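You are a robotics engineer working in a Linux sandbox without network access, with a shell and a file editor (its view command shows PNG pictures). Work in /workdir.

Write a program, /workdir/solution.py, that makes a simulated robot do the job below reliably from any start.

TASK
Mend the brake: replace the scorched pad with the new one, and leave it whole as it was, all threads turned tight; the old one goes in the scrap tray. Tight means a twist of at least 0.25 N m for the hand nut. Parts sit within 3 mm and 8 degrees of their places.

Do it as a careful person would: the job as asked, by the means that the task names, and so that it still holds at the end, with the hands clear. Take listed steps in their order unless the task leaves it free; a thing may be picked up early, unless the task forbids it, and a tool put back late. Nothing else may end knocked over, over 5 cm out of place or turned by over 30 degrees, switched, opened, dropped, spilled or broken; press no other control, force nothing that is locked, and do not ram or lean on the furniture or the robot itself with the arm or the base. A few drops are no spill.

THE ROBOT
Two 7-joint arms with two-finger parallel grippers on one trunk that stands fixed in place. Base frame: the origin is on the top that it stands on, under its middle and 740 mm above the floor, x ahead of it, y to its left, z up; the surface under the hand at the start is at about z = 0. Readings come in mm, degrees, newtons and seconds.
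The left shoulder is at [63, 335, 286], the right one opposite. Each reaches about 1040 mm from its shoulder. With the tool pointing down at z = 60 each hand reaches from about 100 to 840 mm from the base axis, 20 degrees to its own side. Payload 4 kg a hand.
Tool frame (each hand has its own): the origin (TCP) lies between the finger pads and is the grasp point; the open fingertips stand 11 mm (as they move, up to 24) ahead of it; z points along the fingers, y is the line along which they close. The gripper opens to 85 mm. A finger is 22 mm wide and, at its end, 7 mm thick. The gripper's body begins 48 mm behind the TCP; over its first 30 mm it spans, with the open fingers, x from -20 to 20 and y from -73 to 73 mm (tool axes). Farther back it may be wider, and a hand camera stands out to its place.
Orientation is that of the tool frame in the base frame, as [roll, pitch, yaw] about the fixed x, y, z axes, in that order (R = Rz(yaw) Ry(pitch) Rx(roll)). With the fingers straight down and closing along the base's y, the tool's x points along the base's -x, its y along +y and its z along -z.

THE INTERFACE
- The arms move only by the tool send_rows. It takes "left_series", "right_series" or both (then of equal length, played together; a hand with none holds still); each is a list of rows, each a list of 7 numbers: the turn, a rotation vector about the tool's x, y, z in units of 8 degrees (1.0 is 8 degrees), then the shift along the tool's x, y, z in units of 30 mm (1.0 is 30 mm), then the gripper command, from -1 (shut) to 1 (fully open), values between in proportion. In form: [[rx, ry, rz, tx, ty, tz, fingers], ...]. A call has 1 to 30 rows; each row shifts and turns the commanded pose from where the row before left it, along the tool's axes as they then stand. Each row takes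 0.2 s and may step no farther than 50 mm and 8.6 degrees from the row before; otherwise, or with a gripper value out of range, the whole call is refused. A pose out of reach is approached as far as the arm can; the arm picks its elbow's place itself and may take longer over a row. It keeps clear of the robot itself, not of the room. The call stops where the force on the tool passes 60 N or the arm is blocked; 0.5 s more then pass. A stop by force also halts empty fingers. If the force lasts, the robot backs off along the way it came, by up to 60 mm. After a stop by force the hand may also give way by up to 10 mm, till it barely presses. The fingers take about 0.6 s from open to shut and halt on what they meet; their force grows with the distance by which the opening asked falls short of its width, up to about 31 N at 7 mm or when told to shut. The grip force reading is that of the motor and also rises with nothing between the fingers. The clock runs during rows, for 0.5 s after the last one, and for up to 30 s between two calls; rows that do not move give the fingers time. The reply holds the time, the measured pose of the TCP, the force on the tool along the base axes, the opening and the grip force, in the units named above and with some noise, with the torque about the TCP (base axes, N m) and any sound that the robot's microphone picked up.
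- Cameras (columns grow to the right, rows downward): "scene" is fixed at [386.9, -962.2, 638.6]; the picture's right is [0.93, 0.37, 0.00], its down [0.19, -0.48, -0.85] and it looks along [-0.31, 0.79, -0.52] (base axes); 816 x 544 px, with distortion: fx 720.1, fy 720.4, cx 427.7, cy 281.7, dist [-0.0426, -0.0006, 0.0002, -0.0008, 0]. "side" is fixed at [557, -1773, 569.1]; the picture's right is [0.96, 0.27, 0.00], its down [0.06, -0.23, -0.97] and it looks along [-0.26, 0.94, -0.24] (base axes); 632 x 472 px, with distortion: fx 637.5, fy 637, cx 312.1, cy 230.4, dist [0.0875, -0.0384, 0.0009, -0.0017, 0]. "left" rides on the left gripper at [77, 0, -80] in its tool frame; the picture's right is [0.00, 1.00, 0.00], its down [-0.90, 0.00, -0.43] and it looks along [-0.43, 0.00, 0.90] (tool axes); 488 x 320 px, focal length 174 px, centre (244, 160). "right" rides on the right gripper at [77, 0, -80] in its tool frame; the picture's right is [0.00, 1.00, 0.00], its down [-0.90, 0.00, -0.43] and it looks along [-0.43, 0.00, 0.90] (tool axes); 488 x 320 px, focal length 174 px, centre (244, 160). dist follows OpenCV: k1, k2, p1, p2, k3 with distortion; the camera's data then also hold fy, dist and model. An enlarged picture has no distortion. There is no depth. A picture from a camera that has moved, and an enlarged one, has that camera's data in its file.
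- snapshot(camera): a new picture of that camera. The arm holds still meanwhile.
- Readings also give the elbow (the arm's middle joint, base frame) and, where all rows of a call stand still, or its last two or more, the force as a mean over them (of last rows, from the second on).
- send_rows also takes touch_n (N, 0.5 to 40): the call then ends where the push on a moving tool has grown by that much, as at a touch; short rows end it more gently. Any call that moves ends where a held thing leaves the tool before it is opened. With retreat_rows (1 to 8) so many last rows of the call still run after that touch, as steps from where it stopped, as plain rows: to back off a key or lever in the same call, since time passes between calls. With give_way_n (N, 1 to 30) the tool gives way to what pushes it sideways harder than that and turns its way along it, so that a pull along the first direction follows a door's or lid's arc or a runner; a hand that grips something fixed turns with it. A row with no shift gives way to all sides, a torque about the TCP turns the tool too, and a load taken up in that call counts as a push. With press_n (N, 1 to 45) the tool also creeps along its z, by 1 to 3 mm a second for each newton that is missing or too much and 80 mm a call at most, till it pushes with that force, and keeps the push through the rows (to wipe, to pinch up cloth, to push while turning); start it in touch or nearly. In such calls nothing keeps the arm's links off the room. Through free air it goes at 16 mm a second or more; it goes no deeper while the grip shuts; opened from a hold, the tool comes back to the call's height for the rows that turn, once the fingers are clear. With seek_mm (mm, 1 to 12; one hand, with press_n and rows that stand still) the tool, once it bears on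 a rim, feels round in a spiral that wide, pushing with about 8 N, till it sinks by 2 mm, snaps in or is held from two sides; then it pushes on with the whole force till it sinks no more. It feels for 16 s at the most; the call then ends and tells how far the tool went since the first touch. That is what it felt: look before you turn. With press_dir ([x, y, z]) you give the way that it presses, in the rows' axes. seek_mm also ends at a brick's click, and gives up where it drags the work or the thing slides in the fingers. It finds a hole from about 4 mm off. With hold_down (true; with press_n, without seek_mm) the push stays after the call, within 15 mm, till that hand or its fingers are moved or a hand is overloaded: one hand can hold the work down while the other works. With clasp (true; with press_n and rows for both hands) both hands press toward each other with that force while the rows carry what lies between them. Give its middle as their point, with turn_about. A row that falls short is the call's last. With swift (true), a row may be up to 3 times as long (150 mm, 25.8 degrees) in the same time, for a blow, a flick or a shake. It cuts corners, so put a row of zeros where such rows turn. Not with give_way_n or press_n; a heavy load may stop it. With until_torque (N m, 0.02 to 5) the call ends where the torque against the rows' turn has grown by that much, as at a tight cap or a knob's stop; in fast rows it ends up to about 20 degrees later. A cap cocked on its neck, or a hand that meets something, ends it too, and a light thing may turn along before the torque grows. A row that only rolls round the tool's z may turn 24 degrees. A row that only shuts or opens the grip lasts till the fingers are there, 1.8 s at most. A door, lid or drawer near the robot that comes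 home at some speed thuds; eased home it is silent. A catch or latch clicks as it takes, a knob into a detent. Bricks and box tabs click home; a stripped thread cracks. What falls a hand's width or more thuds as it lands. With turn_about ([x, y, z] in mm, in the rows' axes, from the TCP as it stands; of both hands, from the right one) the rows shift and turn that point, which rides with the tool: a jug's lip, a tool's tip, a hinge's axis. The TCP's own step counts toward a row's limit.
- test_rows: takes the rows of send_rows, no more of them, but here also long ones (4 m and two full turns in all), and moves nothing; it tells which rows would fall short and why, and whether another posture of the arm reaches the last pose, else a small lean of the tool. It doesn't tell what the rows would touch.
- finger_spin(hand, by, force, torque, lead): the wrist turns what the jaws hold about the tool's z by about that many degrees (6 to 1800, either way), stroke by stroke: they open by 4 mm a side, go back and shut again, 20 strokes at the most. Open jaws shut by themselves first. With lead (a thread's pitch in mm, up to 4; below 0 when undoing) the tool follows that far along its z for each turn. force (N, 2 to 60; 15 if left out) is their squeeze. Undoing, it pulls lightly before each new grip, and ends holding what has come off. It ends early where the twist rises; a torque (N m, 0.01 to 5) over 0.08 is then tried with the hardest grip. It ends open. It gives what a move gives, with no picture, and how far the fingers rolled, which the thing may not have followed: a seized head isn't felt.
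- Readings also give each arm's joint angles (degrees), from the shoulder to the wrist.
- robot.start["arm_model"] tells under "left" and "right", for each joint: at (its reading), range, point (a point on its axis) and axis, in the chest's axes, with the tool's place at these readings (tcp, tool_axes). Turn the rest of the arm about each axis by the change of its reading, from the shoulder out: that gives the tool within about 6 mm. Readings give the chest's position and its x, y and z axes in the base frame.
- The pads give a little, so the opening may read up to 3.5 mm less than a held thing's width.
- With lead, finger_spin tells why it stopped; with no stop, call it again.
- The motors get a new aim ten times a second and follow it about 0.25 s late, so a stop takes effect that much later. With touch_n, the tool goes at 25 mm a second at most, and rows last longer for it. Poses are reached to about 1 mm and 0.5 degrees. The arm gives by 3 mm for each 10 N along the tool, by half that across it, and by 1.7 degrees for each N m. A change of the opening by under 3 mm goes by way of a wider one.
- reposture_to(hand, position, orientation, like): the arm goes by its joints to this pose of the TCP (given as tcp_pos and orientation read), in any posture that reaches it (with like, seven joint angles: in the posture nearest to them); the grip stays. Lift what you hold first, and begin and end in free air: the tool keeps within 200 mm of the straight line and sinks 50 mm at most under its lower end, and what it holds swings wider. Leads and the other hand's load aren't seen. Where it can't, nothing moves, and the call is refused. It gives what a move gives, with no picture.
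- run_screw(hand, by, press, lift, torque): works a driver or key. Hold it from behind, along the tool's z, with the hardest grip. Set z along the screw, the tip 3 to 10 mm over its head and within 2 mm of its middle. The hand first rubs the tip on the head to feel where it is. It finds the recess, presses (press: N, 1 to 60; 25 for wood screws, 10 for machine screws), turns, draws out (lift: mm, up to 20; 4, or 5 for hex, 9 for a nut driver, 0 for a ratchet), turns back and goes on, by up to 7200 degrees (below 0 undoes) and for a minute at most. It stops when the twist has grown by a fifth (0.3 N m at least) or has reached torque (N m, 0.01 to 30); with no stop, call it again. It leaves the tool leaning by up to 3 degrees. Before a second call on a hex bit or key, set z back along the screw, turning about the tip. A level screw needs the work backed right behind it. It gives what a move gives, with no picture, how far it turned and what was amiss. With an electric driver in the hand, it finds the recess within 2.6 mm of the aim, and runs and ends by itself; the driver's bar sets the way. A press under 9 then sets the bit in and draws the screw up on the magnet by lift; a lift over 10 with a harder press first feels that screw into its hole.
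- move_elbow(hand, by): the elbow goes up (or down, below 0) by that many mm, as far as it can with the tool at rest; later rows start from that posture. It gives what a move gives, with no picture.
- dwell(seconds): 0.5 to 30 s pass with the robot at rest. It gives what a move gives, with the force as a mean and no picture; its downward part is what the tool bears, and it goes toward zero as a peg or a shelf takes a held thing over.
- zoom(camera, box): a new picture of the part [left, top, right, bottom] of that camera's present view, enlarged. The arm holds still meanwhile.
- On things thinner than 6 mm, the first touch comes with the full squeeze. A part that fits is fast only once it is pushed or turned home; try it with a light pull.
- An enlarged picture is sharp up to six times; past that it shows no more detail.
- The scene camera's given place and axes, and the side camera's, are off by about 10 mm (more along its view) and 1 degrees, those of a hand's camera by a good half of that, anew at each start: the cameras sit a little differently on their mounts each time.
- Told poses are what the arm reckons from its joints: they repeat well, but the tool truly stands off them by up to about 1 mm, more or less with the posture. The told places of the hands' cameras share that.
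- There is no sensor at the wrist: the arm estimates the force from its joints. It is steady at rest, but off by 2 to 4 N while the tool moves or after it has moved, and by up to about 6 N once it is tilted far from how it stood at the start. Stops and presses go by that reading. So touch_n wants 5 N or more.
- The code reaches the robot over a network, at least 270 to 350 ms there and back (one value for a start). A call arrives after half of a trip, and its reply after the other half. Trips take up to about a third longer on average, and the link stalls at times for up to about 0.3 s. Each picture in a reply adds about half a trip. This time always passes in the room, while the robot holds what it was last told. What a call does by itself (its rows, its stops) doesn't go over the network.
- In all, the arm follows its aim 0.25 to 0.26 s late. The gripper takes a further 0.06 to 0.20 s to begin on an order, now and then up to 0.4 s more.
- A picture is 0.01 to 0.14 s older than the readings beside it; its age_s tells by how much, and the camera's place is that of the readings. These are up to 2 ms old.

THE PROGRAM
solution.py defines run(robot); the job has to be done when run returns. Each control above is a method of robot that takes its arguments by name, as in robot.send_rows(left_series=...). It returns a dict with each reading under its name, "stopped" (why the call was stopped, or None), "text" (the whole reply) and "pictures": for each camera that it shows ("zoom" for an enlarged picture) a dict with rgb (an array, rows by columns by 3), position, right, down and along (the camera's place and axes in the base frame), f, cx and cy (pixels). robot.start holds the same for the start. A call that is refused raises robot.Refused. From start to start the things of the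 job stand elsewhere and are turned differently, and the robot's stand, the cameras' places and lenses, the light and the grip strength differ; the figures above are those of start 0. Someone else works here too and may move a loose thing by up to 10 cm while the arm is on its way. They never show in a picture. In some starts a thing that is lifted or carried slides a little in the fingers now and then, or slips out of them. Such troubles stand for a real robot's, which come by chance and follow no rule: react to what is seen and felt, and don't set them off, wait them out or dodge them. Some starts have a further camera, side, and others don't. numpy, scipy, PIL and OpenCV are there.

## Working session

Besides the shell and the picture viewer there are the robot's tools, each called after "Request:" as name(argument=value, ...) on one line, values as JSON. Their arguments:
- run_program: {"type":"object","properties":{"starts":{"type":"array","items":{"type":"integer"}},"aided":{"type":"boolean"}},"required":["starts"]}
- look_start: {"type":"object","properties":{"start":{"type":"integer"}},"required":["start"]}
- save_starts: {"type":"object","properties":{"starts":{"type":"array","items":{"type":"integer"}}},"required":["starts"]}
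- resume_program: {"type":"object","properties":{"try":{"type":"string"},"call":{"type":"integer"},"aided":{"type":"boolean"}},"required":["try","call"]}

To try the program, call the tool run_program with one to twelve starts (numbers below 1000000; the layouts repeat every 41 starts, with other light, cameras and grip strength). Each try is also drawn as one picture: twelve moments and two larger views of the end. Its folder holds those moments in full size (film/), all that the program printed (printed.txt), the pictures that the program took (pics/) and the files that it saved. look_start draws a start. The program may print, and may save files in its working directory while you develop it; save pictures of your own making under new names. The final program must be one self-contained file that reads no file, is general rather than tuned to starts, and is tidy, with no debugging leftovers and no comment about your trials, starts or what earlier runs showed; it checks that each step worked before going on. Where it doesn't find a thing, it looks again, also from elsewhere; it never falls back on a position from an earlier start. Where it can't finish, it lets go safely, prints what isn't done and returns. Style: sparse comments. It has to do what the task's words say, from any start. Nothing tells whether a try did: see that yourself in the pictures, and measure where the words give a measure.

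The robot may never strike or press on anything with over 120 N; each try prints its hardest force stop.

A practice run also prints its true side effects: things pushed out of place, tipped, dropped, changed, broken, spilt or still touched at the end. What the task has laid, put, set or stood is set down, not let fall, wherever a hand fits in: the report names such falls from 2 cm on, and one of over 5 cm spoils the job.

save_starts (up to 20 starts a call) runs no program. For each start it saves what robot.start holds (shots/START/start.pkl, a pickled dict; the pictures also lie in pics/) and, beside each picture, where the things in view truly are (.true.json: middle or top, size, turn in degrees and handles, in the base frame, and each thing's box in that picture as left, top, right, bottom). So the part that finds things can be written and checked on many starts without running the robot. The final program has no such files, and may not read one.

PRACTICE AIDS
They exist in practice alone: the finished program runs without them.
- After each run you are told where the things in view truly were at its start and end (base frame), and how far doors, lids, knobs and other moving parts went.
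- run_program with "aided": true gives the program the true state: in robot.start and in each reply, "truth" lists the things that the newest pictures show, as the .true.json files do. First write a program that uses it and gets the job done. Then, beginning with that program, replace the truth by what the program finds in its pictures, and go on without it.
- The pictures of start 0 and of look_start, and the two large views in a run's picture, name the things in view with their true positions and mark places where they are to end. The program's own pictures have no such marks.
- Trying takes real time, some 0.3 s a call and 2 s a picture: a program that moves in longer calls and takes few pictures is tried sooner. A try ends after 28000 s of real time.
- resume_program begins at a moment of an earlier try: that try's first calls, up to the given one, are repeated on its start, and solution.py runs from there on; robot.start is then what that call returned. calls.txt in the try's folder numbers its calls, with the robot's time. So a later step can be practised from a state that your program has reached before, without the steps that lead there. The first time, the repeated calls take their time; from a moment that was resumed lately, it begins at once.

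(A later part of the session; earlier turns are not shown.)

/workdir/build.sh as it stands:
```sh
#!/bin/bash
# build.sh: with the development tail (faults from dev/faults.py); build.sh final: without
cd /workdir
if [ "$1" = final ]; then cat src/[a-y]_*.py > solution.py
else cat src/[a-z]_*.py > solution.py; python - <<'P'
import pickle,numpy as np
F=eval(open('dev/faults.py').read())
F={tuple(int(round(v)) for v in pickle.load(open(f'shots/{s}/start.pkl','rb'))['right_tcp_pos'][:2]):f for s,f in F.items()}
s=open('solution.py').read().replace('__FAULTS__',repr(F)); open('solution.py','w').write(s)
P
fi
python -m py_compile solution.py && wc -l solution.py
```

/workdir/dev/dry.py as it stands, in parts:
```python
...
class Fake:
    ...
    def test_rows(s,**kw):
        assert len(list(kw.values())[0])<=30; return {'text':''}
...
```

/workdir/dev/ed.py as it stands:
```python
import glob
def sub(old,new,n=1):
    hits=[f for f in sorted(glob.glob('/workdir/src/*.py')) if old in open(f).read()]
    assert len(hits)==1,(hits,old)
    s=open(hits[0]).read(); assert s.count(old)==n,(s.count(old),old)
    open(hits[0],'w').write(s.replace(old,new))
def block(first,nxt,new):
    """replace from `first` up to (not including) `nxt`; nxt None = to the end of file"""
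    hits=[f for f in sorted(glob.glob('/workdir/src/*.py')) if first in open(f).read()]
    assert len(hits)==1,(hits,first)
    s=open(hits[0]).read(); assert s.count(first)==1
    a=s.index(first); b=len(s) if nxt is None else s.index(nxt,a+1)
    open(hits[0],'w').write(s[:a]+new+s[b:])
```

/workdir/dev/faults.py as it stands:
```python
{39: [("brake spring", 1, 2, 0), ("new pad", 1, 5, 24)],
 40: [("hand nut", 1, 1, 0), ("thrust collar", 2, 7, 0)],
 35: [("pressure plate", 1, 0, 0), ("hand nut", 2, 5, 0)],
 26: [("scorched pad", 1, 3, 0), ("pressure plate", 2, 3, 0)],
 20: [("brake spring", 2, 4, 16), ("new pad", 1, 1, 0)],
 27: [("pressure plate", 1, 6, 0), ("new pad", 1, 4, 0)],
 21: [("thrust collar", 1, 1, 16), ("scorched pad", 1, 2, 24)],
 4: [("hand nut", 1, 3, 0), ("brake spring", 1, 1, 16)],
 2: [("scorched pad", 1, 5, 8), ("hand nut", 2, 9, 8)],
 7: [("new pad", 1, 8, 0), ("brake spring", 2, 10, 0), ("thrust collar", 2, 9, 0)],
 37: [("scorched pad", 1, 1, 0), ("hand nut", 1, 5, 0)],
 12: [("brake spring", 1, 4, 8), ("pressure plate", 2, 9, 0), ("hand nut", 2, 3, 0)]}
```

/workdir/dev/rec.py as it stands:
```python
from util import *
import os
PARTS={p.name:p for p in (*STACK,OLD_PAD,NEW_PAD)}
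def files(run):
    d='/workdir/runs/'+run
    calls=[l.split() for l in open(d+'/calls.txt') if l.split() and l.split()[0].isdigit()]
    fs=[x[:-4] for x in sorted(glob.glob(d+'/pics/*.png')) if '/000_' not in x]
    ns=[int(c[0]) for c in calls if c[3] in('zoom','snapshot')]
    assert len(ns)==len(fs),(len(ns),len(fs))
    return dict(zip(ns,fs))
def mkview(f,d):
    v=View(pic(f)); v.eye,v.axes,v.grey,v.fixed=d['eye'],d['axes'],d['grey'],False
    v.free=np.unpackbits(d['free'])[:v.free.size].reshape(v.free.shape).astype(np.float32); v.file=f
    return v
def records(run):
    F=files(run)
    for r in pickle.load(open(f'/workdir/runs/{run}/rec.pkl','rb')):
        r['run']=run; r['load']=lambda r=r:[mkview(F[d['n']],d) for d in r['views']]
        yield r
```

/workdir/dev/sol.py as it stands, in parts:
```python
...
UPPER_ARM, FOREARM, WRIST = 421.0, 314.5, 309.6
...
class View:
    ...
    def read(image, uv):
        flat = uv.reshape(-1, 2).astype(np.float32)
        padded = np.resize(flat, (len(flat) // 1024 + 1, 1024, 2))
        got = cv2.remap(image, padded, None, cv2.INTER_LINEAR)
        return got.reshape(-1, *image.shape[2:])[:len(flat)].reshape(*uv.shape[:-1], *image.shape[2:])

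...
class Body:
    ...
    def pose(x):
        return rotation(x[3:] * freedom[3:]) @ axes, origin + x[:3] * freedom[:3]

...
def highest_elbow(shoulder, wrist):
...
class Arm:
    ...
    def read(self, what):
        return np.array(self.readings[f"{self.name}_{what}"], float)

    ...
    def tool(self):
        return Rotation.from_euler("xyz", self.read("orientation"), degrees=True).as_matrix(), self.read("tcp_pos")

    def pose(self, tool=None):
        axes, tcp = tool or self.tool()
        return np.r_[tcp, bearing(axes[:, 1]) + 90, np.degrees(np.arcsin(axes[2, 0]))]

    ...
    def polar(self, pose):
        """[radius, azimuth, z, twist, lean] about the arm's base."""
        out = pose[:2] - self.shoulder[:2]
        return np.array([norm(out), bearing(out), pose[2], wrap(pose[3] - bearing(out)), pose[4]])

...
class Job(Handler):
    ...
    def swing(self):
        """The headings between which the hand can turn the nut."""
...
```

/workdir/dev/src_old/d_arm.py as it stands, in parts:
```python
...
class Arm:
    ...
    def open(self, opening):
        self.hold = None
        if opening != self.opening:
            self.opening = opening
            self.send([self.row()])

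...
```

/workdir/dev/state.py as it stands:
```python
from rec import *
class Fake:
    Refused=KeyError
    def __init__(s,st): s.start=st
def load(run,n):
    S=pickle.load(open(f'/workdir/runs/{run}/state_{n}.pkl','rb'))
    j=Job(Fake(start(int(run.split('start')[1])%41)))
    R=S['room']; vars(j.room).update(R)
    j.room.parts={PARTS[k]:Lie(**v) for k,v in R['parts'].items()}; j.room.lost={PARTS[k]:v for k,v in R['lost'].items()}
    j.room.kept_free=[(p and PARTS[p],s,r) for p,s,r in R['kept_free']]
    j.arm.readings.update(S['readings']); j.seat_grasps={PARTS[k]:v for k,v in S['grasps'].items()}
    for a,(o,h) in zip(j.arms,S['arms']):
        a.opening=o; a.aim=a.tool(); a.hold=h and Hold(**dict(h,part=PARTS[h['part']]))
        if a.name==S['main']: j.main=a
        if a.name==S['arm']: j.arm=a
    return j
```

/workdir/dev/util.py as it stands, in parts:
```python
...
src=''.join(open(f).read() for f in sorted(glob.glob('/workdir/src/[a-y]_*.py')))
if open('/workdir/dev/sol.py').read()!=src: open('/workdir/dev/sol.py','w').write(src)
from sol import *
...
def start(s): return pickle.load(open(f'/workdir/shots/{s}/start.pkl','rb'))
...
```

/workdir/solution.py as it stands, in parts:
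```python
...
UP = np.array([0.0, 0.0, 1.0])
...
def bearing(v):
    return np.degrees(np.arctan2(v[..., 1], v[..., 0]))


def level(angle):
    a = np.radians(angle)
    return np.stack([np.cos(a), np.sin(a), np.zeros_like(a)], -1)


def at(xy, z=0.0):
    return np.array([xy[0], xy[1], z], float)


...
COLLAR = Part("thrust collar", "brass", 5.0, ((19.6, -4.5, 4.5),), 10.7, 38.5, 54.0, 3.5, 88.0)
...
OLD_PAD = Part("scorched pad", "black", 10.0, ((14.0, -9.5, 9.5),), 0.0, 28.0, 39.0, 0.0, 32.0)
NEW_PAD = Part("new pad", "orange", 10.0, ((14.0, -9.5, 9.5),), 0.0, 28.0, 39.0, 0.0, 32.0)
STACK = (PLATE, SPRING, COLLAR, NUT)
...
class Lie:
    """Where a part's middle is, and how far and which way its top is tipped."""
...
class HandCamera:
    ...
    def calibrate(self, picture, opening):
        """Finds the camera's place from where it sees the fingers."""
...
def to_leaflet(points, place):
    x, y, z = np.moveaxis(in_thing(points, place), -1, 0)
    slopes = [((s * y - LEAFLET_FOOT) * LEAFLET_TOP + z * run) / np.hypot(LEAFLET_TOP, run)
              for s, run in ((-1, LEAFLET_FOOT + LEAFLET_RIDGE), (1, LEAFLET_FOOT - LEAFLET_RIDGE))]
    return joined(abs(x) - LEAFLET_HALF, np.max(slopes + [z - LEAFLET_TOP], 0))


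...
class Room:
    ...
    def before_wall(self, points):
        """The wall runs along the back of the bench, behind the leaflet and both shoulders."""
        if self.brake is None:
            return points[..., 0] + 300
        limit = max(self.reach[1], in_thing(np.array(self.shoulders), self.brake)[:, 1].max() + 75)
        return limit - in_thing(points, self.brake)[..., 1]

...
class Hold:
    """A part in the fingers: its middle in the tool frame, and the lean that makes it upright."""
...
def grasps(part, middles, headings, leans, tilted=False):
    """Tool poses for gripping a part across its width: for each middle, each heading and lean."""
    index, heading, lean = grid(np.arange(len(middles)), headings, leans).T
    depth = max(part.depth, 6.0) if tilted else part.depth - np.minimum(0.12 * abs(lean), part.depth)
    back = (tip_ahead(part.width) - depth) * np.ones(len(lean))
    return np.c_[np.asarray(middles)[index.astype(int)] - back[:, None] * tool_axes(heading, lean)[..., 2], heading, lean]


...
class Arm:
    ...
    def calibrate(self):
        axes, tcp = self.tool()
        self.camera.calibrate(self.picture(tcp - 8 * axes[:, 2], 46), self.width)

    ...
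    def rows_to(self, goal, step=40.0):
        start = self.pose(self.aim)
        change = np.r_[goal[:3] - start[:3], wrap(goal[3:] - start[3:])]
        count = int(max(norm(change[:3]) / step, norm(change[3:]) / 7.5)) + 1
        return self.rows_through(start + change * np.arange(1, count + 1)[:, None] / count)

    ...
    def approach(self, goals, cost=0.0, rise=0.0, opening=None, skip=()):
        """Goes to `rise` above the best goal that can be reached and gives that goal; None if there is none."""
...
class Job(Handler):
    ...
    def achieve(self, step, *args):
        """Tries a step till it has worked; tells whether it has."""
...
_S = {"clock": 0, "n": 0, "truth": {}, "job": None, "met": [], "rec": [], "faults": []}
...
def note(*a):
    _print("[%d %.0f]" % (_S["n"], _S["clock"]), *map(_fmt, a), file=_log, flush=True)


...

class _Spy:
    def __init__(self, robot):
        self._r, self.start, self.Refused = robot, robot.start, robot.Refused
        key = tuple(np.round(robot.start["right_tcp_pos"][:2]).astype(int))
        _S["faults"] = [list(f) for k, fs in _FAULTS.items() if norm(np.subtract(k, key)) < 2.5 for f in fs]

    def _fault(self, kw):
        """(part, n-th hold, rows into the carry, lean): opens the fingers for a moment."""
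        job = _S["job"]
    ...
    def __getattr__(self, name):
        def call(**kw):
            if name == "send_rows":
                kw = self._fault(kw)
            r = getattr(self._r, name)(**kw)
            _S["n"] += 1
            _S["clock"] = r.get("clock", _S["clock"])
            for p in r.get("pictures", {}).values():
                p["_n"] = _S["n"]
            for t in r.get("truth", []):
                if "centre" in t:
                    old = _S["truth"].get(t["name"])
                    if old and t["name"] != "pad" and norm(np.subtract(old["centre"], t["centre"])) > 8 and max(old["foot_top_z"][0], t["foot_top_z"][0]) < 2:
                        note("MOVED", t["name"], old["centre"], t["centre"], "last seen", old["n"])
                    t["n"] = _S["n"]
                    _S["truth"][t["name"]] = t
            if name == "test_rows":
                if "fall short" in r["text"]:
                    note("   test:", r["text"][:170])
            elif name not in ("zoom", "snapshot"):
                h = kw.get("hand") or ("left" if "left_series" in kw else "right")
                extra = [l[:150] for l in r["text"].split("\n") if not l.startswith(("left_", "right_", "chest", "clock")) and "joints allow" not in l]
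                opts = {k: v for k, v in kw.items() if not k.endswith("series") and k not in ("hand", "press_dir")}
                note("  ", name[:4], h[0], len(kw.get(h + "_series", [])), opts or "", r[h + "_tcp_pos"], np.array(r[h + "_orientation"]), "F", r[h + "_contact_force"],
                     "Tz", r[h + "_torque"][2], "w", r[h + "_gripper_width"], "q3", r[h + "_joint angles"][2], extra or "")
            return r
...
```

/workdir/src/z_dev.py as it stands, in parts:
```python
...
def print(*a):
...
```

```bash
cd /workdir && grep -n "INJECT\|PRINT\|STEP" runs/019_start21/log.txt | cut -c1-220 | head -50; dev/L 019_start21 228 262 260
```

```text
1:[0 0] STEP survey
19:[25 33] STEP find_tray
28:[25 33] STEP find_new_pad
34:[34 60] STEP make_room
35:[34 60] STEP g
41:[40 76] STEP take_off hand nut
84:[81 197] STEP take_off thrust collar
91:[87 208] INJECT ['thrust collar', 1, 1, 16]
95:[93 218] PRINT Setback: the thrust collar slipped out of the fingers.
101:[102 227] STEP take_off brake spring
114:[113 253] STEP take_off pressure plate
127:[124 280] STEP find_scorched_pad
130:[127 284] STEP scrap
137:[133 296] INJECT ['scorched pad', 1, 2, 24]
141:[139 306] PRINT Setback: the scorched pad slipped out of the fingers.
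166:[165 358] STEP put_in new pad
187:[185 395] STEP put_in pressure plate
204:[200 423] STEP put_in brake spring
220:[214 452] STEP put_in thrust collar
237:[229 484] STEP tighten
253:[242 508] PRINT Setback: the left arm was stopped: stopped in row 10 (left hand): the arm was blocked (upper arm on something outside); the commanded pose is now the measured one.
256:[245 513] PRINT Setback: the left arm was stopped: stopped in row 3 (left hand): the force on the tool passed its limit at 60 N (the readings are from after the stop); the commanded pose is now the measured one.
261:[249 518] PRINT Setback: the hand nut slipped out of the fingers.
307:[297 570] PRINT Setback: the hand nut does not come free.
332:[331 624] PRINT Setback: the left arm was stopped: stopped in row 2 (left hand): the arm was blocked (forearm on something outside); the commanded pose is now the measured one.
382:[387 682] PRINT Setback: the left arm was stopped: stopped in row 5 (left hand): the arm was blocked (upper arm on something outside); the commanded pose is now the measured one.
389:[396 689] PRINT Setback: the left arm was stopped: stopped in row 1 (left hand): the arm was blocked (upper arm on something outside); the commanded pose is now the measured one.
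433:[444 745] PRINT Setback: the hand nut does not come free.
434:[444 745] PRINT Not done: screw the hand nut tight; check the scrap tray; move the hand clear
[228 484] send l 3 [71.0, -141.4, 143.4] [180. 0.1 30. ] F [1.4, 0.8, 1.2] w 54.40 
[229 484] shifted thrust collar [ 70.6 -141.3 88. ] 12.00 -> [ 70.7 -140.9 88. ] tilt 0/0 met 0.66 1.00 true ([71.0, -141.0, 88.0], 0, -114.0)
[229 484] STEP tighten
[230 486] move l 0 {'by': 300} [70.8, -141.2, 142.9] [-179.9 0.1 29.9] F [-0.1, -0.9, -0.5] w 54.40 ['left hand out of reach, approached as far as the arm can: row 1']
[232 489] send l 7 [-41.2, -232.1, 63.3] [-179.8 0.1 14.9] F [-0.3, 0.3, -0.9] w 57.10 
[233 489] shifted hand nut [ -40.7 -232.4 9. ] 12.00 -> [ -40.8 -232. 9. ] tilt 0/0 met 0.64 1.00 true ([-40.0, -232.0, 9.0], 0, 145.0)
[234 491] send l 1 [-40.9, -232.1, 63.7] [-179.9 0.2 14.9] F [0.1, 0.6, -1.5] w 57.10 
[235 494] send l 10 {'touch_n': 8.0} [-40.5, -232.4, 25.3] [-179.9 0.2 14.9] F [2.3, 0.0, -0.4] w 57.10 
[235 494] felt 25.17 0.13 None None
[236 496] send l 1 [-40.5, -232.3, 25.4] [-179.9 0.2 14.9] F [1.4, 0.3, -0.9] w 41.10 
[236 496] HOLD left hand nut [-0.1 -0. 16.4] -0.00 41.10
[237 498] send l 8 {'touch_n': 22} [-40.5, -232.2, 63.1] [-179.9 0.2 14.9] F [-0.4, 1.1, 0.7] w 41.10 
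[238 500] move l 0 {'by': 300} [-40.5, -232.0, 63.0] [-179.9 0.2 14.9] F [-1.4, -1.8, -1.0] w 41.10 ['left hand out of reach, approached as far as the arm can: row 1']
[240 503] send l 7 [70.9, -141.1, 143.9] [179.8 0.1 1.2] F [0.5, -1.0, -0.6] w 41.10 
[241 505] send l 6 {'touch_n': 9} [70.5, -141.4, 127.2] [-180. 0.1 1.2] F [-0.5, -0.2, -0.2] w 41.10 ["stopped in row 6 (left hand): touch
[241 505] felt 121.40 5.80 hand nut [ 70.4 -141.4 110.8]
[242 508] MOVED leaflet [242.0, 40.0, 133.0] [291.0, 70.0, 133.0] last seen 241
[242 508] send l 11 [71.0, -141.1, 126.7] [-179.8 -0.2 -125.9] F [0.7, 0.3, -0.1] w 40.80 ['left hand out of reach, approached as far as the arm can: row 10 (row 10: joint 6, 7 at its end (1 is at the shoulder); short by 1.0 mm and 12.0 degre', 'the left upper
[242 508] PRINT Setback: the left arm was stopped: stopped in row 10 (left hand): the arm was blocked (upper arm on something outside); 
[243 511] move l 0 {'by': 300} [71.0, -141.1, 126.7] [-179.8 -0.2 -125.9] F [-0.7, 0.3, 0.1] w 40.80 ['left hand out of reach, approached as far as the arm can: row 1', 'stops so far: 1']
[245 513] send l 16 [72.1, -139.8, 132.7] [ 179.9 0.1 -125.7] F [0.5, 1.8, 1.1] w 40.80 ['stops so far: 2, the hardest at 60 N', 'stopped in row 3 (left hand): the force on the tool passed its limit at 60 N (the readings are from after the stop); 
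[245 513] PRINT Setback: the left arm was stopped: stopped in row 3 (left hand): the force on the tool passed its limit at 60 N (the readings are from after the stop); 
[246 515] move l 0 {'by': 300} [72.1, -139.8, 132.7] [ 179.9 0.1 -125.7] F [-0.3, 1.3, 0.5] w 40.80 ['left hand out of reach, approached as far as the arm can: row 1', 'stops so far: 2, the hardest at 60 N']
[248 517] send l 16 [72.8, -141.1, 175.6] [ 179.2 -0.5 -125.3] F [-1.3, 0.8, -0.6] w 0.00 ['stops so far: 2, the hardest at 60 N', 'stopped in row 3 (left hand): the held thing left the tool; 
[248 517] DROP hand nut [ 72.6 -141. 159.2]
[249 518] send l 1 [73.5, -140.6, 175.8] [ 179.3 -0.5 -125.8] F [-0.6, -0.2, -0.2] w 57.10 ['stops so far: 2, the hardest at 60 N']
[249 518] PRINT Setback: the hand nut slipped out of the fingers.
[250 520] move l 0 {'by': 300} [73.5, -140.6, 175.7] [ 179.3 -0.5 -125.8] F [0.5, 0.2, -0.4] w 56.80 ['left hand out of reach, approached as far as the arm can: row 1', 'stops so far: 2, the hardest at 60 N']
[252 524] send l 9 [231.5, -181.1, 299.9] [-179.8 0.3 -89.7] F [1.2, -0.1, -0.6] w 56.80 ['stops so far: 2, the hardest at 60 N']
[253 524] vote 1 [array([ 12., -102.]), array([72., 6.])]
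[254 526] move l 0 {'by': 300} [231.4, -181.1, 300.1] [-179.8 0.3 -89.7] F [0.7, 1.6, -1.8] w 56.80 ['left hand out of reach, approached as far as the arm can: row 1', 'stops so far: 2, the hardest at 60 N']
[256 530] send l 8 [92.4, -102.8, 189.4] [ 180. 0.1 -119.5] F [-0.3, -0.4, -1.2] w 56.80 ['stops so far: 2, the hardest at 60 N']
[258 532] move l 0 {'by': 300} [92.3, -102.9, 189.3] [ 180. 0.2 -119.5] F [-0.4, -0.9, 1.1] w 57.10 ['left hand out of reach, approached as far as the arm can: row 1', 'stops so far: 2, the hardest at 60 N']
[259 532] test: left hand would fall short: row 6, 7, 8, 9, 10, 11, 12, 13 (row 6: joint 6, 7 at its end (1 is at the shoulder); short by 3.0 mm and 4.0 degrees; another posture of the a
[260 532] test: left hand would fall short: row 7, 8, 9, 10, 11, 12, 13, 14, 15 (row 7: joint 6, 7 at its end (1 is at the shoulder); short by 4.0 mm and 5.0 degrees; another posture of 
[261 532] test: left hand would fall short: row 16, 17, 18, 19, 20, 21 (row 16: joint 6, 7 at its end (1 is at the shoulder); short by 1.0 mm and 7.0 degrees; another posture of the arm 
[262 532] test: left hand would fall short: row 7, 8, 9, 10, 11, 12, 13 (row 7: joint 6, 7 at its end (1 is at the shoulder); short by 6.0 mm and 8.0 degrees; another posture of the arm 
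```

```bash
cd /workdir && awk '{n=substr($1,2)+0} n<=245' runs/019_start21/log.txt | grep " l " | grep q3 | sed -e 's/ F \[.*q3/ q3/; s/  */ /g' | cut -c1-150 | awk 'NR%3==0 || /move/' | head -80; cd dev; python - <<'P'
from state import *
for n in (93,139,242,245):
    j=load('019_start21',n); a=j.main
    axes,tcp=a.tool()
    print(n,a.read('joint angles'),'elbow',a.read('elbow'),'ideal',highest_elbow(a.shoulder,tcp-WRIST*axes[:,2]),'polar',a.polar(a.pose()), a.shoulder)
print(start(21)['arm_model']['left']['range'])
print(j.room.brake,j.room.leaflet,j.swing())
P
```

```text
[19 28] send l 15 [66.2, -143.7, 305.2] [180. -0.3 -89.2] q3 8.60 
[30 55] send l 15 [173.9, -195.9, 190.1] [-180. 0.1 -29.9] q3 7.70 
[39 76] send l 24 [70.9, -140.4, 163.0] [ 179.9 0. -179.9] q3 -30.10 
[41 78] move l 0 {'by': 300} [70.9, -140.7, 163.5] [ 179.9 0. -179.7] q3 -24.00 ['left hand out of reach, approached as far as the arm can: row 1']
[44 82] send l 12 {'touch_n': 8.0} [70.4, -141.3, 117.8] [ 179.9 0. -178.8] q3 -22.60 
[47 92] send l 11 [71.0, -141.3, 119.0] [ 180. 0. -178.8] q3 -79.80 
[50 104] send l 10 [72.4, -141.3, 120.4] [179.7 0.2 1.6] q3 45.20 
[53 114] send l 11 [70.3, -141.4, 122.0] [-179.8 -0.2 -178.9] q3 -79.80 
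[56 125] send l 10 [71.6, -141.4, 123.2] [179.7 0. 1.7] q3 46.30 
[59 136] send l 11 [70.8, -141.3, 124.1] [-179.8 0. -178.7] q3 -79.80 
[62 147] send l 10 [71.7, -141.4, 125.1] [179.8 0.1 1.5] q3 46.90 
[65 158] send l 11 [70.1, -140.6, 125.4] [ 180. 0.1 -178.6] q3 -79.10 
[68 167] send l 11 [70.2, -141.0, 127.2] [ 180. -0.1 -178.9] q3 -79.00 
[71 177] send l 11 [70.5, -140.9, 128.0] [-179.7 0.1 -178.9] q3 -79.00 
[74 184] send l 1 [70.3, -141.0, 146.6] [-179.8 0. 1.5] q3 48.40 
[75 187] move l 0 {'by': 300} [70.3, -141.3, 146.7] [-179.9 0. 1.5] q3 22.10 ['left hand out of reach, approached as far as the arm can: row 1']
[78 194] send l 12 {'touch_n': 7} [-39.4, -232.0, 26.0] [-179.9 0.1 15.2] q3 4.60 ["stopped in row 12 (left hand): the force on the tool changed by as
[83 201] send l 7 [71.1, -141.3, 143.6] [180. 0. 30.3] q3 9.30 
[86 208] send l 8 {'touch_n': 22} [70.8, -141.3, 143.9] [180. 0. 30.3] q3 9.20 
[95 221] send l 7 [110.2, -116.4, 299.8] [-179.8 0.1 30.2] q3 10.30 
[104 233] send l 8 [70.4, -141.2, 144.8] [-179.7 0. 30.2] q3 8.00 
[107 242] send l 12 {'touch_n': 22} [70.3, -141.2, 146.0] [-179.8 0. 30.1] q3 8.10 
[111 252] send l 1 [210.9, -341.0, 26.8] [-179.9 0. 15. ] q3 5.30 
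[116 264] send l 20 {'touch_n': 8.0} [70.1, -141.2, 71.6] [179.9 0.3 -0.1] q3 -0.20 
[120 274] send l 11 [230.0, -211.8, 66.5] [-179.7 0.1 14.9] q3 4.10 
[123 280] send l 3 [229.9, -211.6, 67.9] [180. 0.1 14.9] q3 4.20 
[130 292] send l 10 {'touch_n': 8.0} [59.2, -183.9, 56.5] [-179.7 0.1 70.8] q3 14.70 
[138 304] send l 1 [82.1, -203.3, 107.4] [-180. 16. 71.4] q3 15.20 
[144 316] send l 26 [-7.6, -166.8, 190.2] [179.9 0.2 -90.2] q3 -10.00 
[154 332] send l 1 [71.7, -240.4, 81.0] [-179.9 24. 133.7] q3 -18.70 
[157 339] send l 8 {'touch_n': 22} [72.1, -240.3, 80.4] [-179.9 23.9 133.8] q3 -17.80 
[162 355] send l 20 {'touch_n': 7} [319.8, -301.4, 37.3] [179.8 -44.1 -44.8] q3 10.70 ["stopped in row 19 (left hand): the force on the tool changed b
[166 361] move l 0 {'by': 300} [318.7, -300.6, 99.9] [179.9 -43.8 -45. ] q3 15.20 ['left hand out of reach, approached as far as the arm can: row 1']
[171 369] send l 10 {'touch_n': 8.0} [174.4, -278.3, 33.9] [-180. 0.2 -44.8] q3 -36.00 
[174 375] move l 0 {'by': 300} [174.1, -278.7, 72.3] [179.9 0.1 -44.8] q3 -14.00 ['left hand out of reach, approached as far as the arm can: row 1']
[180 389] send l 1 [59.5, -183.4, 56.8] [180. 0.1 71. ] q3 -27.20 
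[182 392] move l 0 {'by': 300} [59.9, -183.6, 94.3] [-179.9 0.1 71. ] q3 -6.80 ['left hand out of reach, approached as far as the arm can: row 1']
[184 395] send l 8 [60.5, -183.7, 164.6] [-179.9 0.1 29.9] q3 -37.80 
[186 398] move l 0 {'by': 300} [59.6, -183.7, 164.7] [-179.9 0.1 30. ] q3 -20.10 ['left hand out of reach, approached as far as the arm can: row 1']
[190 402] send l 1 [230.3, -212.4, 68.5] [-179.9 0.1 45. ] q3 -28.10 
[193 409] send l 8 {'touch_n': 22} [230.0, -212.5, 67.3] [-179.8 0.2 45. ] q3 -28.10 
[194 411] move l 0 {'by': 300} [230.3, -212.3, 67.5] [-179.8 0.1 45. ] q3 -10.00 ['left hand out of reach, approached as far as the arm can: row 1']
[197 420] send l 21 {'touch_n': 9} [69.8, -140.9, 72.2] [-179.9 0. 0.1] q3 -37.00 ["stopped in row 21 (left hand): the force on the tool changed by as
[201 426] move l 0 {'by': 300} [70.1, -141.2, 149.4] [-179.9 0. 0.1] q3 -8.30 ['left hand out of reach, approached as far as the arm can: row 1']
[206 436] send l 10 {'touch_n': 8.0} [209.5, -341.1, 26.5] [180. 0.2 14.7] q3 -29.20 
[210 444] send l 15 [70.1, -141.1, 145.4] [-179.9 0. 29.9] q3 -39.40 
[213 452] send l 4 [70.2, -141.7, 146.0] [179.9 0.1 29.9] q3 -39.90 
[215 454] move l 0 {'by': 300} [69.9, -141.5, 145.7] [179.9 0.1 29.8] q3 -22.80 ['left hand out of reach, approached as far as the arm can: row 1']
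[219 462] send l 1 [133.3, -23.3, 62.3] [-180. 0. -135.1] q3 -81.10 
[222 469] send l 8 {'touch_n': 22} [134.1, -23.6, 61.7] [-180. 0. -135.1] q3 -81.50 
[223 471] move l 0 {'by': 300} [134.0, -23.2, 61.9] [-179.9 0. -135.1] q3 -68.30 ['left hand out of reach, approached as far as the arm can: row 1']
[226 481] send l 11 {'touch_n': 9} [70.7, -141.1, 107.1] [-179.9 0.1 29.9] q3 -43.70 ["stopped in row 11 (left hand): the force on the tool changed by
[230 486] move l 0 {'by': 300} [70.8, -141.2, 142.9] [-179.9 0.1 29.9] q3 -24.00 ['left hand out of reach, approached as far as the arm can: row 1']
[235 494] send l 10 {'touch_n': 8.0} [-40.5, -232.4, 25.3] [-179.9 0.2 14.9] q3 -29.10 
[238 500] move l 0 {'by': 300} [-40.5, -232.0, 63.0] [-179.9 0.2 14.9] q3 -14.50 ['left hand out of reach, approached as far as the arm can: row 1']
[242 508] send l 11 [71.0, -141.1, 126.7] [-179.8 -0.2 -125.9] q3 -104.20 ['left hand out of reach, approached as far as the arm can: row 10 (row 10: 
[243 511] move l 0 {'by': 300} [71.0, -141.1, 126.7] [-179.8 -0.2 -125.9] q3 -64.60 ['left hand out of reach, approached as far as the arm can: row 1'
93 [  94.9   28.9    9.1  101.    -5.5   50.5 -113.7] elbow [ 48.1 125.9 653.9] ideal [ 64.2 126.1 654. ] polar [446.3 -88.8 143.8 119.    0.1] [ 60.1 330.  285.7]
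139 [  93.8   34.8   15.2  102.3  -30.    32.7 -129.8] elbow [ 49.   87.9 630.1] ideal [ 85.9  93.1 632.8] polar [533.8 -87.6 107.3 159.  -16. ] [ 60.1 330.  285.7]
242 [  50.8   80.8 -104.2   95.7 -100.6 -102.9  157.1] elbow [331.8  17.1 359.1] ideal [ 65.3 100.9 638.9] polar [471.2 -88.7 126.7 -37.2   0.2] [ 60.1 330.  285.7]
245 [  51.6   52.3  -67.9   95.  -128.6  -69.6  174. ] elbow [272.   78.  547.9] ideal [ 65.9 103.5 640.5] polar [470.  -88.5 132.7 -37.2  -0.1] [ 60.1 330.  285.7]
[[-175.0, 175.0], [-126.0, 126.0], [-175.0, 175.0], [2.0, 145.0], [-175.0, 175.0], [-117.0, 117.0], [-175.0, 175.0]]
[  70.6 -141.3  -44.9] [243.   42.5 -43.9] (np.float64(-178.72835770947773), np.float64(1.2716422905222657))
```

View /workdir/runs/019_start21/film.png

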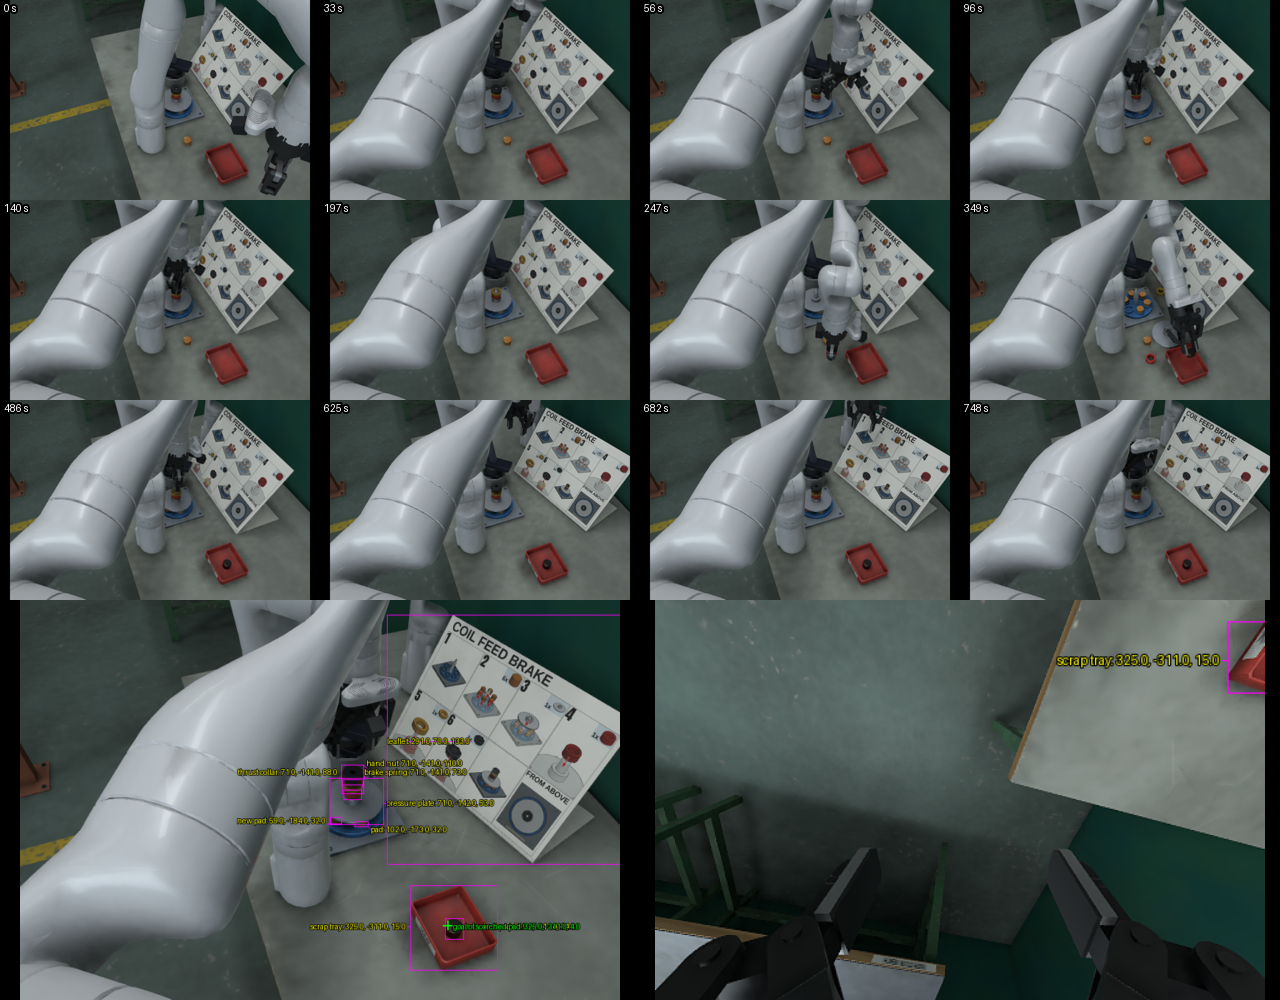

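```bash
cd /workdir && python - <<'P'
import glob,pickle,re
for d in sorted(glob.glob('runs/01[5-9]_*')):
    L=open(d+'/log.txt').read()
    nm=len(re.findall(r' move [lr] ',L))
    fl=[]
    for f in sorted(glob.glob(d+'/state_*.pkl'),key=lambda s:int(s.split('_')[-1][:-4])):
        R=pickle.load(open(f,'rb'))['readings']
        for h in('left','right'):
            q=R[h+'_joint angles']
            if q[5]<8 or abs(q[4])>90: fl.append((f.split('_')[-1][:-4],h[0],q[4],q[5]))
    q3=[float(x) for x in re.findall(r'q3 (\S+)',L)]
    print(d[5:],nm,'q3 %.0f..%.0f'%(min(q3),max(q3)),fl[:2] or '')
P
```

```text
015_start0 4 q3 -74..64 
015_start1 4 q3 -63..70 
015_start11 5 q3 -70..72 
015_start12 2 q3 -74..63 
015_start13 4 q3 -67..70 
015_start28 2 q3 -67..70 
015_start5 2 q3 -61..68 
015_start7 2 q3 -139..70 
016_start10 4 q3 -73..68 
016_start17 10 q3 -88..57 
016_start19 2 q3 -88..72 
016_start2 7 q3 -82..72 
016_start21 4 q3 -80..69 
016_start3 3 q3 -84..56 
016_start4 8 q3 -61..71 
016_start8 5 q3 -76..68 
017_start100 10 q3 -62..71 
017_start102 9 q3 -84..57 
017_start104 5 q3 -63..66 
017_start105 8 q3 -67..68 
017_start106 10 q3 -58..68 
017_start107 3 q3 -67..69 
017_start108 5 q3 -83..43 
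017_start88 2 q3 -61..67 
017_start91 4 q3 -56..69 
017_start96 6 q3 -63..69 
017_start97 7 q3 -51..52 
017_start98 5 q3 -74..55 
018_start108 5 q3 -84..42 
018_start109 4 q3 -82..46 
018_start111 4 q3 -61..72 
018_start112 4 q3 -60..66 
018_start113 4 q3 -64..71 
018_start114 4 q3 -53..59 
018_start115 5 q3 -67..71 
018_start116 2 q3 -66..70 
018_start117 6 q3 -61..74 
018_start118 6 q3 -63..68 
018_start119 5 q3 -66..70 
018_start120 3 q3 -65..71 
019_start121 5 q3 -84..46 
019_start122 8 q3 -52..64 
019_start125 6 q3 -78..68 
019_start127 4 q3 -61..68 
019_start130 3 q3 -67..68 
019_start135 8 q3 -74..55 
019_start143 5 q3 -84..45 
019_start149 11 q3 -84..53 
019_start150 5 q3 -78..61 
019_start158 3 q3 -58..67 
019_start160 2 q3 -63..68 
019_start21 35 q3 -111..61 [('242', 'l', -100.6, -102.9), ('245', 'l', -128.6, -69.6)]
```

Request:
save_starts(starts=[135,158])

```text
shots/135: start.pkl, pics/000_scene.true.json, pics/000_right.true.json, pics/000_left.true.json, pics/000_side.true.json
shots/158: start.pkl, pics/000_scene.true.json, pics/000_right.true.json, pics/000_left.true.json, pics/000_side.true.json
```

```bash
cd /workdir && grep -h "MOVED" runs/01[5-9]_*/log.txt | awk '{print $4,$5}' | sed 's/\[.*//' | sort | uniq -c; grep -h "mount\|centred" runs/019_start135/log.txt; sed -n 85,92p runs/019_start135/calls.txt; cat dev/t_s.py | head -30
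```

```text
      2 brake spring
      5 hand nut
      1 leaflet 
      4 new pad
      3 thrust collar
[0 0] mount [ 5.5 -4.8  4.8] met 0.82
[0 0] mount [ 4.5  3.6 -5.6] met 0.95
[3 3] mount [ 5.2 -4.9  3.3] met 0.82
[6 6] mount [ 4.5  4.6 -5.5] met 0.82
[41 66] centred [149.9 149.9 -90. ] [ 5.2  4.6 -5.5] ([150.0, 150.0, 102.0], 0, -90.0)
85 194.7 s send_rows
86 197.1 s send_rows
87 197.7 s test_rows
88 199.7 s send_rows
89 201.1 s send_rows
90 201.5 s test_rows
91 203.7 s send_rows
92 204.0 s snapshot
from state import *
def show(a,goals,rise):
    for g in goals[:4]:
        t=time.time(); rs=list(islice(a.routes(raised(g,rise),[]),3)); print(g,len(rs),'%.1fs'%(time.time()-t))
        for r in rs: print('   ',len(r),'zmax %.0f'%r[:,2].max(),'clear %.0f'%a.clearance(r,a.balls(a.width)).min())
j=load('018_start119',151); a=j.arm; room=j.room
hd=j.seat_headings(NEW_PAD); show(a,a.ranked(a.hold.poses([room.pocket],hd,[0.]),0.,HOVER,39.,[NEW_PAD,'pads']),HOVER)
```

```bash
cd /workdir && cat > dev/resume_tail.py <<'P'


def _restore(robot, run, n, eye=None):
    number = int(run.split("start")[1])
    S = _pickle.load(open(f"/workdir/runs/{run}/state_{n}.pkl", "rb"))
    spy, now = _Spy(robot), robot.start
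    spy.start = _pickle.load(open(f"/workdir/shots/{number}/start.pkl", "rb"))
    j = Job(spy)
    P = {p.name: p for p in (*STACK, OLD_PAD, NEW_PAD)}
    R = S["room"]
    vars(j.room).update(R)
    j.room.parts = {P[k]: Lie(**v) for k, v in R["parts"].items()}
    j.room.lost = {P[k]: v for k, v in R["lost"].items()}
    j.room.kept_free = [(p and P[p], s, r) for p, s, r in R["kept_free"]]
    j.arm.readings.update(S["readings"])
    j.seat_grasps = {P[k]: v for k, v in S["grasps"].items()}
    for a, (o, h) in zip(j.arms, S["arms"]):
        a.opening, a.aim = o, a.tool()
        a.hold = h and Hold(**dict(h, part=P[h["part"]]))
        a.camera.calibrate(spy.start["pictures"][a.name], 85.0)
        j.main = a if a.name == S["main"] else j.main
        j.arm = a if a.name == S["arm"] else j.arm
    _S["n"] = n
    return j


def _go_on(j, first, last=None):
    steps = j.steps()
    names = [s[0] for s in steps]
    for s in steps[names.index(first):last and names.index(last) + 1]:
        if not j.achieve(*s[1:]):
            print("Not done", s[0])
            break
    _pickle.dump(_S["rec"], open("rec.pkl", "wb"))
P
python - <<'P'
import sys; sys.path.insert(0,'/workdir/dev')
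from ed import *
sub('''"q3", r[h + "_joint angles"][2], extra or "")''','''"q3", r[h + "_joint angles"][2], "q6", r[h + "_joint angles"][5], _elbow(r, h), extra or "")''')
sub('''class _Spy:''','''def _elbow(r, h):
    j = _S["job"]
    if not j or j.room.brake is None:
        return ""
    a = [a for a in j.arms if a.name == h][0]
    e = np.array(r[h + "_elbow"])
    w = np.array(r[h + "_tcp_pos"]) - WRIST * Rotation.from_euler("xyz", r[h + "_orientation"], degrees=True).as_matrix()[:, 2]
    pts = np.vstack([np.linspace(a.shoulder, e, 10)[3:], np.linspace(e, w, 8)])
    gap = to_leaflet(pts, j.room.leaflet).min() - 48, j.room.before_wall(e) - 48
    return "EL %.0f %.0f" % gap if min(gap) < 70 else ""


class _Spy:''')
P
sed -i 's/s\/ q3 \[-0-9.\]\*\/\/;/s\/ q3 [-0-9.]* q6 [-0-9.]*\/\/; s\/ q3 [-0-9.]*\/\/;/' dev/L; cat dev/L
./build.sh && cat dev/resume_tail.py >> solution.py && cat >> solution.py <<'P'


def run(robot):
    j = _restore(robot, "019_start135", 89)
    a = j.arm
    base = at(a.other.shoulder)
    note("base", base, a.other.read("joint angles"))
    mid = np.array([50.0, 284.0, 5.0])
    away = bearing(mid - base)
    a.opening = 50.0
    pre = grasps(COLLAR, [mid + 50 * level(away) + 60 * UP], [away], [-24.0])
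    note(a.approach(pre))
    for lean in (-12, -18, -24, -29):
        for dh in (-20, 0, 20):
            for out in (0, 5, 10):
                g = grasps(COLLAR, [mid + out * level(away)], [away + dh], [lean])[0]
                rows = a.rows_to(g, 10.0)
                t = robot.test_rows(**{a.name + "_series": rows})["text"]
                note(lean, dh, out, len(rows), t[:200] if "short" in t else "ok")
P
```

```text
#!/bin/bash
# L run from to
awk -v a=$2 -v b=$3 '{n=substr($1,2)+0} n>=a && n<=b' /workdir/runs/$1/log.txt | sed -e 's/the commanded pose.*//; s/ q3 [-0-9.]* q6 [-0-9.]*//; s/ q3 [-0-9.]*//; s/the force on the tool changed.*/touch/; s/  */ /g; s/ Tz [-0-9.]*//' | cut -c1-${4:-170}
2040 solution.py
```

Request:
resume_program(try="019_start135", call=89, aided=true)

```text
start 135: the program ran to its end; ended at 216 s after 38 calls; force stops 0; side effects: none; picture: runs/021_start135/film.png
truly, at the start (base frame, mm): new pad middle [227.0, 22.0, 10.0], turned -146.0 degrees; pad middle [150.0, 106.0, 32.0], turned -90.0 degrees; pad middle [188.0, 128.0, 32.0], turned -90.0 degrees; pad middle [188.0, 172.0, 32.0], turned -90.0 degrees; pad middle [150.0, 194.0, 32.0], turned -90.0 degrees; pad middle [112.0, 172.0, 32.0], turned -90.0 degrees; pressure plate middle [150.0, 150.0, 52.0], turned -90.0 degrees; brake spring middle [150.0, 150.0, 73.0], turned -90.0 degrees; thrust collar middle [150.0, 150.0, 88.0], turned -90.0 degrees; hand nut middle [150.0, 150.0, 102.0], turned -90.0 degrees; scorched pad middle [112.0, 128.0, 32.0], turned -90.0 degrees; scrap tray top [210.0, -150.0, 4.0], turned -90.0 degrees; leaflet middle [476.0, 195.0, 133.0], turned -77.0 degrees; scrap tray middle [210.0, -150.0, 15.0],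 turned -90.0 degrees
truly, at the end (base frame, mm): new pad middle [227.0, 22.0, 10.0], turned -146.0 degrees; pad middle [150.0, 106.0, 32.0], turned -90.0 degrees; pad middle [188.0, 128.0, 32.0], turned -90.0 degrees; pad middle [188.0, 172.0, 32.0], turned -90.0 degrees; pad middle [150.0, 194.0, 32.0], turned -90.0 degrees; pad middle [112.0, 172.0, 32.0], turned -90.0 degrees; pressure plate middle [150.0, 150.0, 53.0], turned -90.0 degrees; brake spring middle [150.0, 150.0, 73.0], turned -90.0 degrees; thrust collar middle [50.0, 284.0, 5.0], turned -150.0 degrees; hand nut middle [291.0, 149.0, 9.0], turned 74.0 degrees; scorched pad middle [112.0, 128.0, 32.0], turned -90.0 degrees; scrap tray top [210.0, -150.0, 4.0], turned -90.0 degrees; scrap tray middle [210.0, -150.0, 15.0], turned -90.0 degrees; leaflet middle [476.0, 195.0, 133.0], turned -77.0 degrees
```

```bash
cd /workdir && ls runs | tail -4 && cut -c1-240 runs/021_start135/log.txt
```

```text
019_start158
019_start160
019_start21
021_start135
[0 0] mount [ 5.4 -4.9  4.9] met 0.83
[0 0] mount [ 4.4  3.6 -5.6] met 0.96
[89 0] base [ 59.9 330.2   0. ] [ -62.9   24.8   27.4   77.1  -11.4   80.6 -129.8]
[91 206]    send r 13  [37.1, 225.8, 85.5] [-179.8   23.9 -102.1] F [-0.7, 0.0, 1.2] Tz 0.01 w 49.60 q3 -21.90 q6 24.40  
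[91 206] [  37.6  226.2   85.5 -102.1  -24. ]
[91 206] -12 -20 0 9 right hand would fall short: row 6, 7, 8, 9 (row 6: the arm would meet the robot's body; short by 9.0 mm and 3.0 degrees; no clear posture reaches the last pose from here)
[91 206] -12 -20 5 8 right hand would fall short: row 5, 6, 7, 8 (row 5: the arm would meet the robot's body; short by 5.0 mm and 1.0 degrees; no clear posture reaches the last pose from here)
[91 206] -12 -20 10 8 right hand would fall short: row 6, 7, 8 (row 6: the arm would meet the robot's body; short by 9.0 mm and 3.0 degrees; no clear posture reaches the last pose from here; it does with the tool turned by
[91 206] -12 0 0 9 right hand would fall short: row 6, 7, 8, 9 (row 6: the arm would meet the robot's body; short by 9.0 mm and 1.0 degrees; no clear posture reaches the last pose from here)
[91 206] -12 0 5 8 right hand would fall short: row 5, 6, 7, 8 (row 5: the arm would meet the robot's body; short by 5.0 mm and 1.0 degrees; no clear posture reaches the last pose from here; it does with the tool turned
[91 206] -12 0 10 8 right hand would fall short: row 6, 7, 8 (row 6: the arm would meet the robot's body; short by 9.0 mm and 2.0 degrees; no clear posture reaches the last pose from here; it does with the tool turned by
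[91 206] -12 20 0 9 right hand would fall short: row 5, 6, 7, 8, 9 (row 5: the arm would meet the robot's body; short by 5.0 mm and 1.0 degrees; no clear posture reaches the last pose from here)
[91 206] -12 20 5 8 right hand would fall short: row 5, 6, 7, 8 (row 5: the arm would meet the robot's body; short by 6.0 mm and 2.0 degrees; no clear posture reaches the last pose from here)
[91 206] -12 20 10 8 right hand would fall short: row 5, 6, 7, 8 (row 5: the arm would meet the robot's body; short by 4.0 mm and 1.0 degrees; no clear posture reaches the last pose from here; it does with the tool turned
[91 206] -18 -20 0 8 right hand would fall short: row 6, 7, 8 (row 6: the arm would meet the robot's body; short by 10.0 mm and 3.0 degrees; no clear posture reaches the last pose from here)
[91 206] -18 -20 5 8 right hand would fall short: row 6, 7, 8 (row 6: the arm would meet the robot's body; short by 6.0 mm and 2.0 degrees; no clear posture reaches the last pose from here; it does with the tool turned by
[91 206] -18 -20 10 8 right hand would fall short: row 7, 8 (row 7: the arm would meet the robot's body; short by 9.0 mm and 3.0 degrees; no clear posture reaches the last pose from here; it does with the tool turned by [1
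[91 206] -18 0 0 8 right hand would fall short: row 6, 7, 8 (row 6: the arm would meet the robot's body; short by 9.0 mm and 1.0 degrees; no clear posture reaches the last pose from here; it does with the tool turned by
[91 206] -18 0 5 8 right hand would fall short: row 6, 7, 8 (row 6: the arm would meet the robot's body; short by 5.0 mm and 0.0 degrees; no clear posture reaches the last pose from here; it does with the tool turned by
[91 206] -18 0 10 8 right hand would fall short: row 7, 8 (row 7: the arm would meet the robot's body; short by 9.0 mm and 1.0 degrees; no clear posture reaches the last pose from here; it does with the tool turned by [1
[91 206] -18 20 0 8 right hand would fall short: row 6, 7, 8 (row 6: the arm would meet the robot's body; short by 10.0 mm and 3.0 degrees; no clear posture reaches the last pose from here)
[91 206] -18 20 5 8 right hand would fall short: row 6, 7, 8 (row 6: the arm would meet the robot's body; short by 8.0 mm and 2.0 degrees; no clear posture reaches the last pose from here)
[91 206] -18 20 10 8 right hand would fall short: row 6, 7, 8 (row 6: the arm would meet the robot's body; short by 4.0 mm and 1.0 degrees; no clear posture reaches the last pose from here; it does with the tool turned by
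[91 206] -24 -20 0 8 right hand would fall short: row 7, 8 (row 7: the arm would meet the robot's body; short by 9.0 mm and 2.0 degrees; no clear posture reaches the last pose from here; it does with the tool turned by [8
[91 206] -24 -20 5 8 right hand would fall short: row 8 (row 8: the arm would meet the robot's body; short by 9.0 mm and 2.0 degrees; no clear posture reaches the last pose from here; it does with the tool turned by [13.0
[91 206] -24 -20 10 8 right hand would fall short: row 8 (row 8: the arm would meet the robot's body; short by 5.0 mm and 1.0 degrees; no clear posture reaches the last pose from here; it does with the tool turned by [7.0,
[91 206] -24 0 0 8 right hand would fall short: row 7, 8 (row 7: the arm would meet the robot's body; short by 6.0 mm and 0.0 degrees; no clear posture reaches the last pose from here; it does with the tool turned by [1
[91 206] -24 0 5 8 right hand would fall short: row 8 (row 8: the arm would meet the robot's body; short by 8.0 mm and 0.0 degrees; no clear posture reaches the last pose from here; it does with the tool turned by [12.0
[91 206] -24 0 10 8 ok
[91 206] -24 20 0 8 right hand would fall short: row 7, 8 (row 7: the arm would meet the robot's body; short by 10.0 mm and 2.0 degrees; no clear posture reaches the last pose from here)
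[91 206] -24 20 5 8 right hand would fall short: row 7, 8 (row 7: the arm would meet the robot's body; short by 5.0 mm and 1.0 degrees; no clear posture reaches the last pose from here; it does with the tool turned by [1
[91 206] -24 20 10 8 right hand would fall short: row 8 (row 8: the arm would meet the robot's body; short by 7.0 mm and 2.0 degrees; no clear posture reaches the last pose from here; it does with the tool turned by [2.0,
[91 206] -29 -20 0 8 right hand would fall short: row 8 (row 8: the arm would meet the robot's body; short by 7.0 mm and 2.0 degrees; no clear posture reaches the last pose from here; it does with the tool turned by [4.0,
[91 206] -29 -20 5 8 ok
[91 206] -29 -20 10 8 ok
[91 206] -29 0 0 8 ok
[91 206] -29 0 5 8 ok
[91 206] -29 0 10 8 ok
[91 206] -29 20 0 8 right hand would fall short: row 7, 8 (row 7: the arm would meet the robot's body; short by 10.0 mm and 3.0 degrees; no clear posture reaches the last pose from here)
[91 206] -29 20 5 8 ok
[91 206] -29 20 10 8 ok
```

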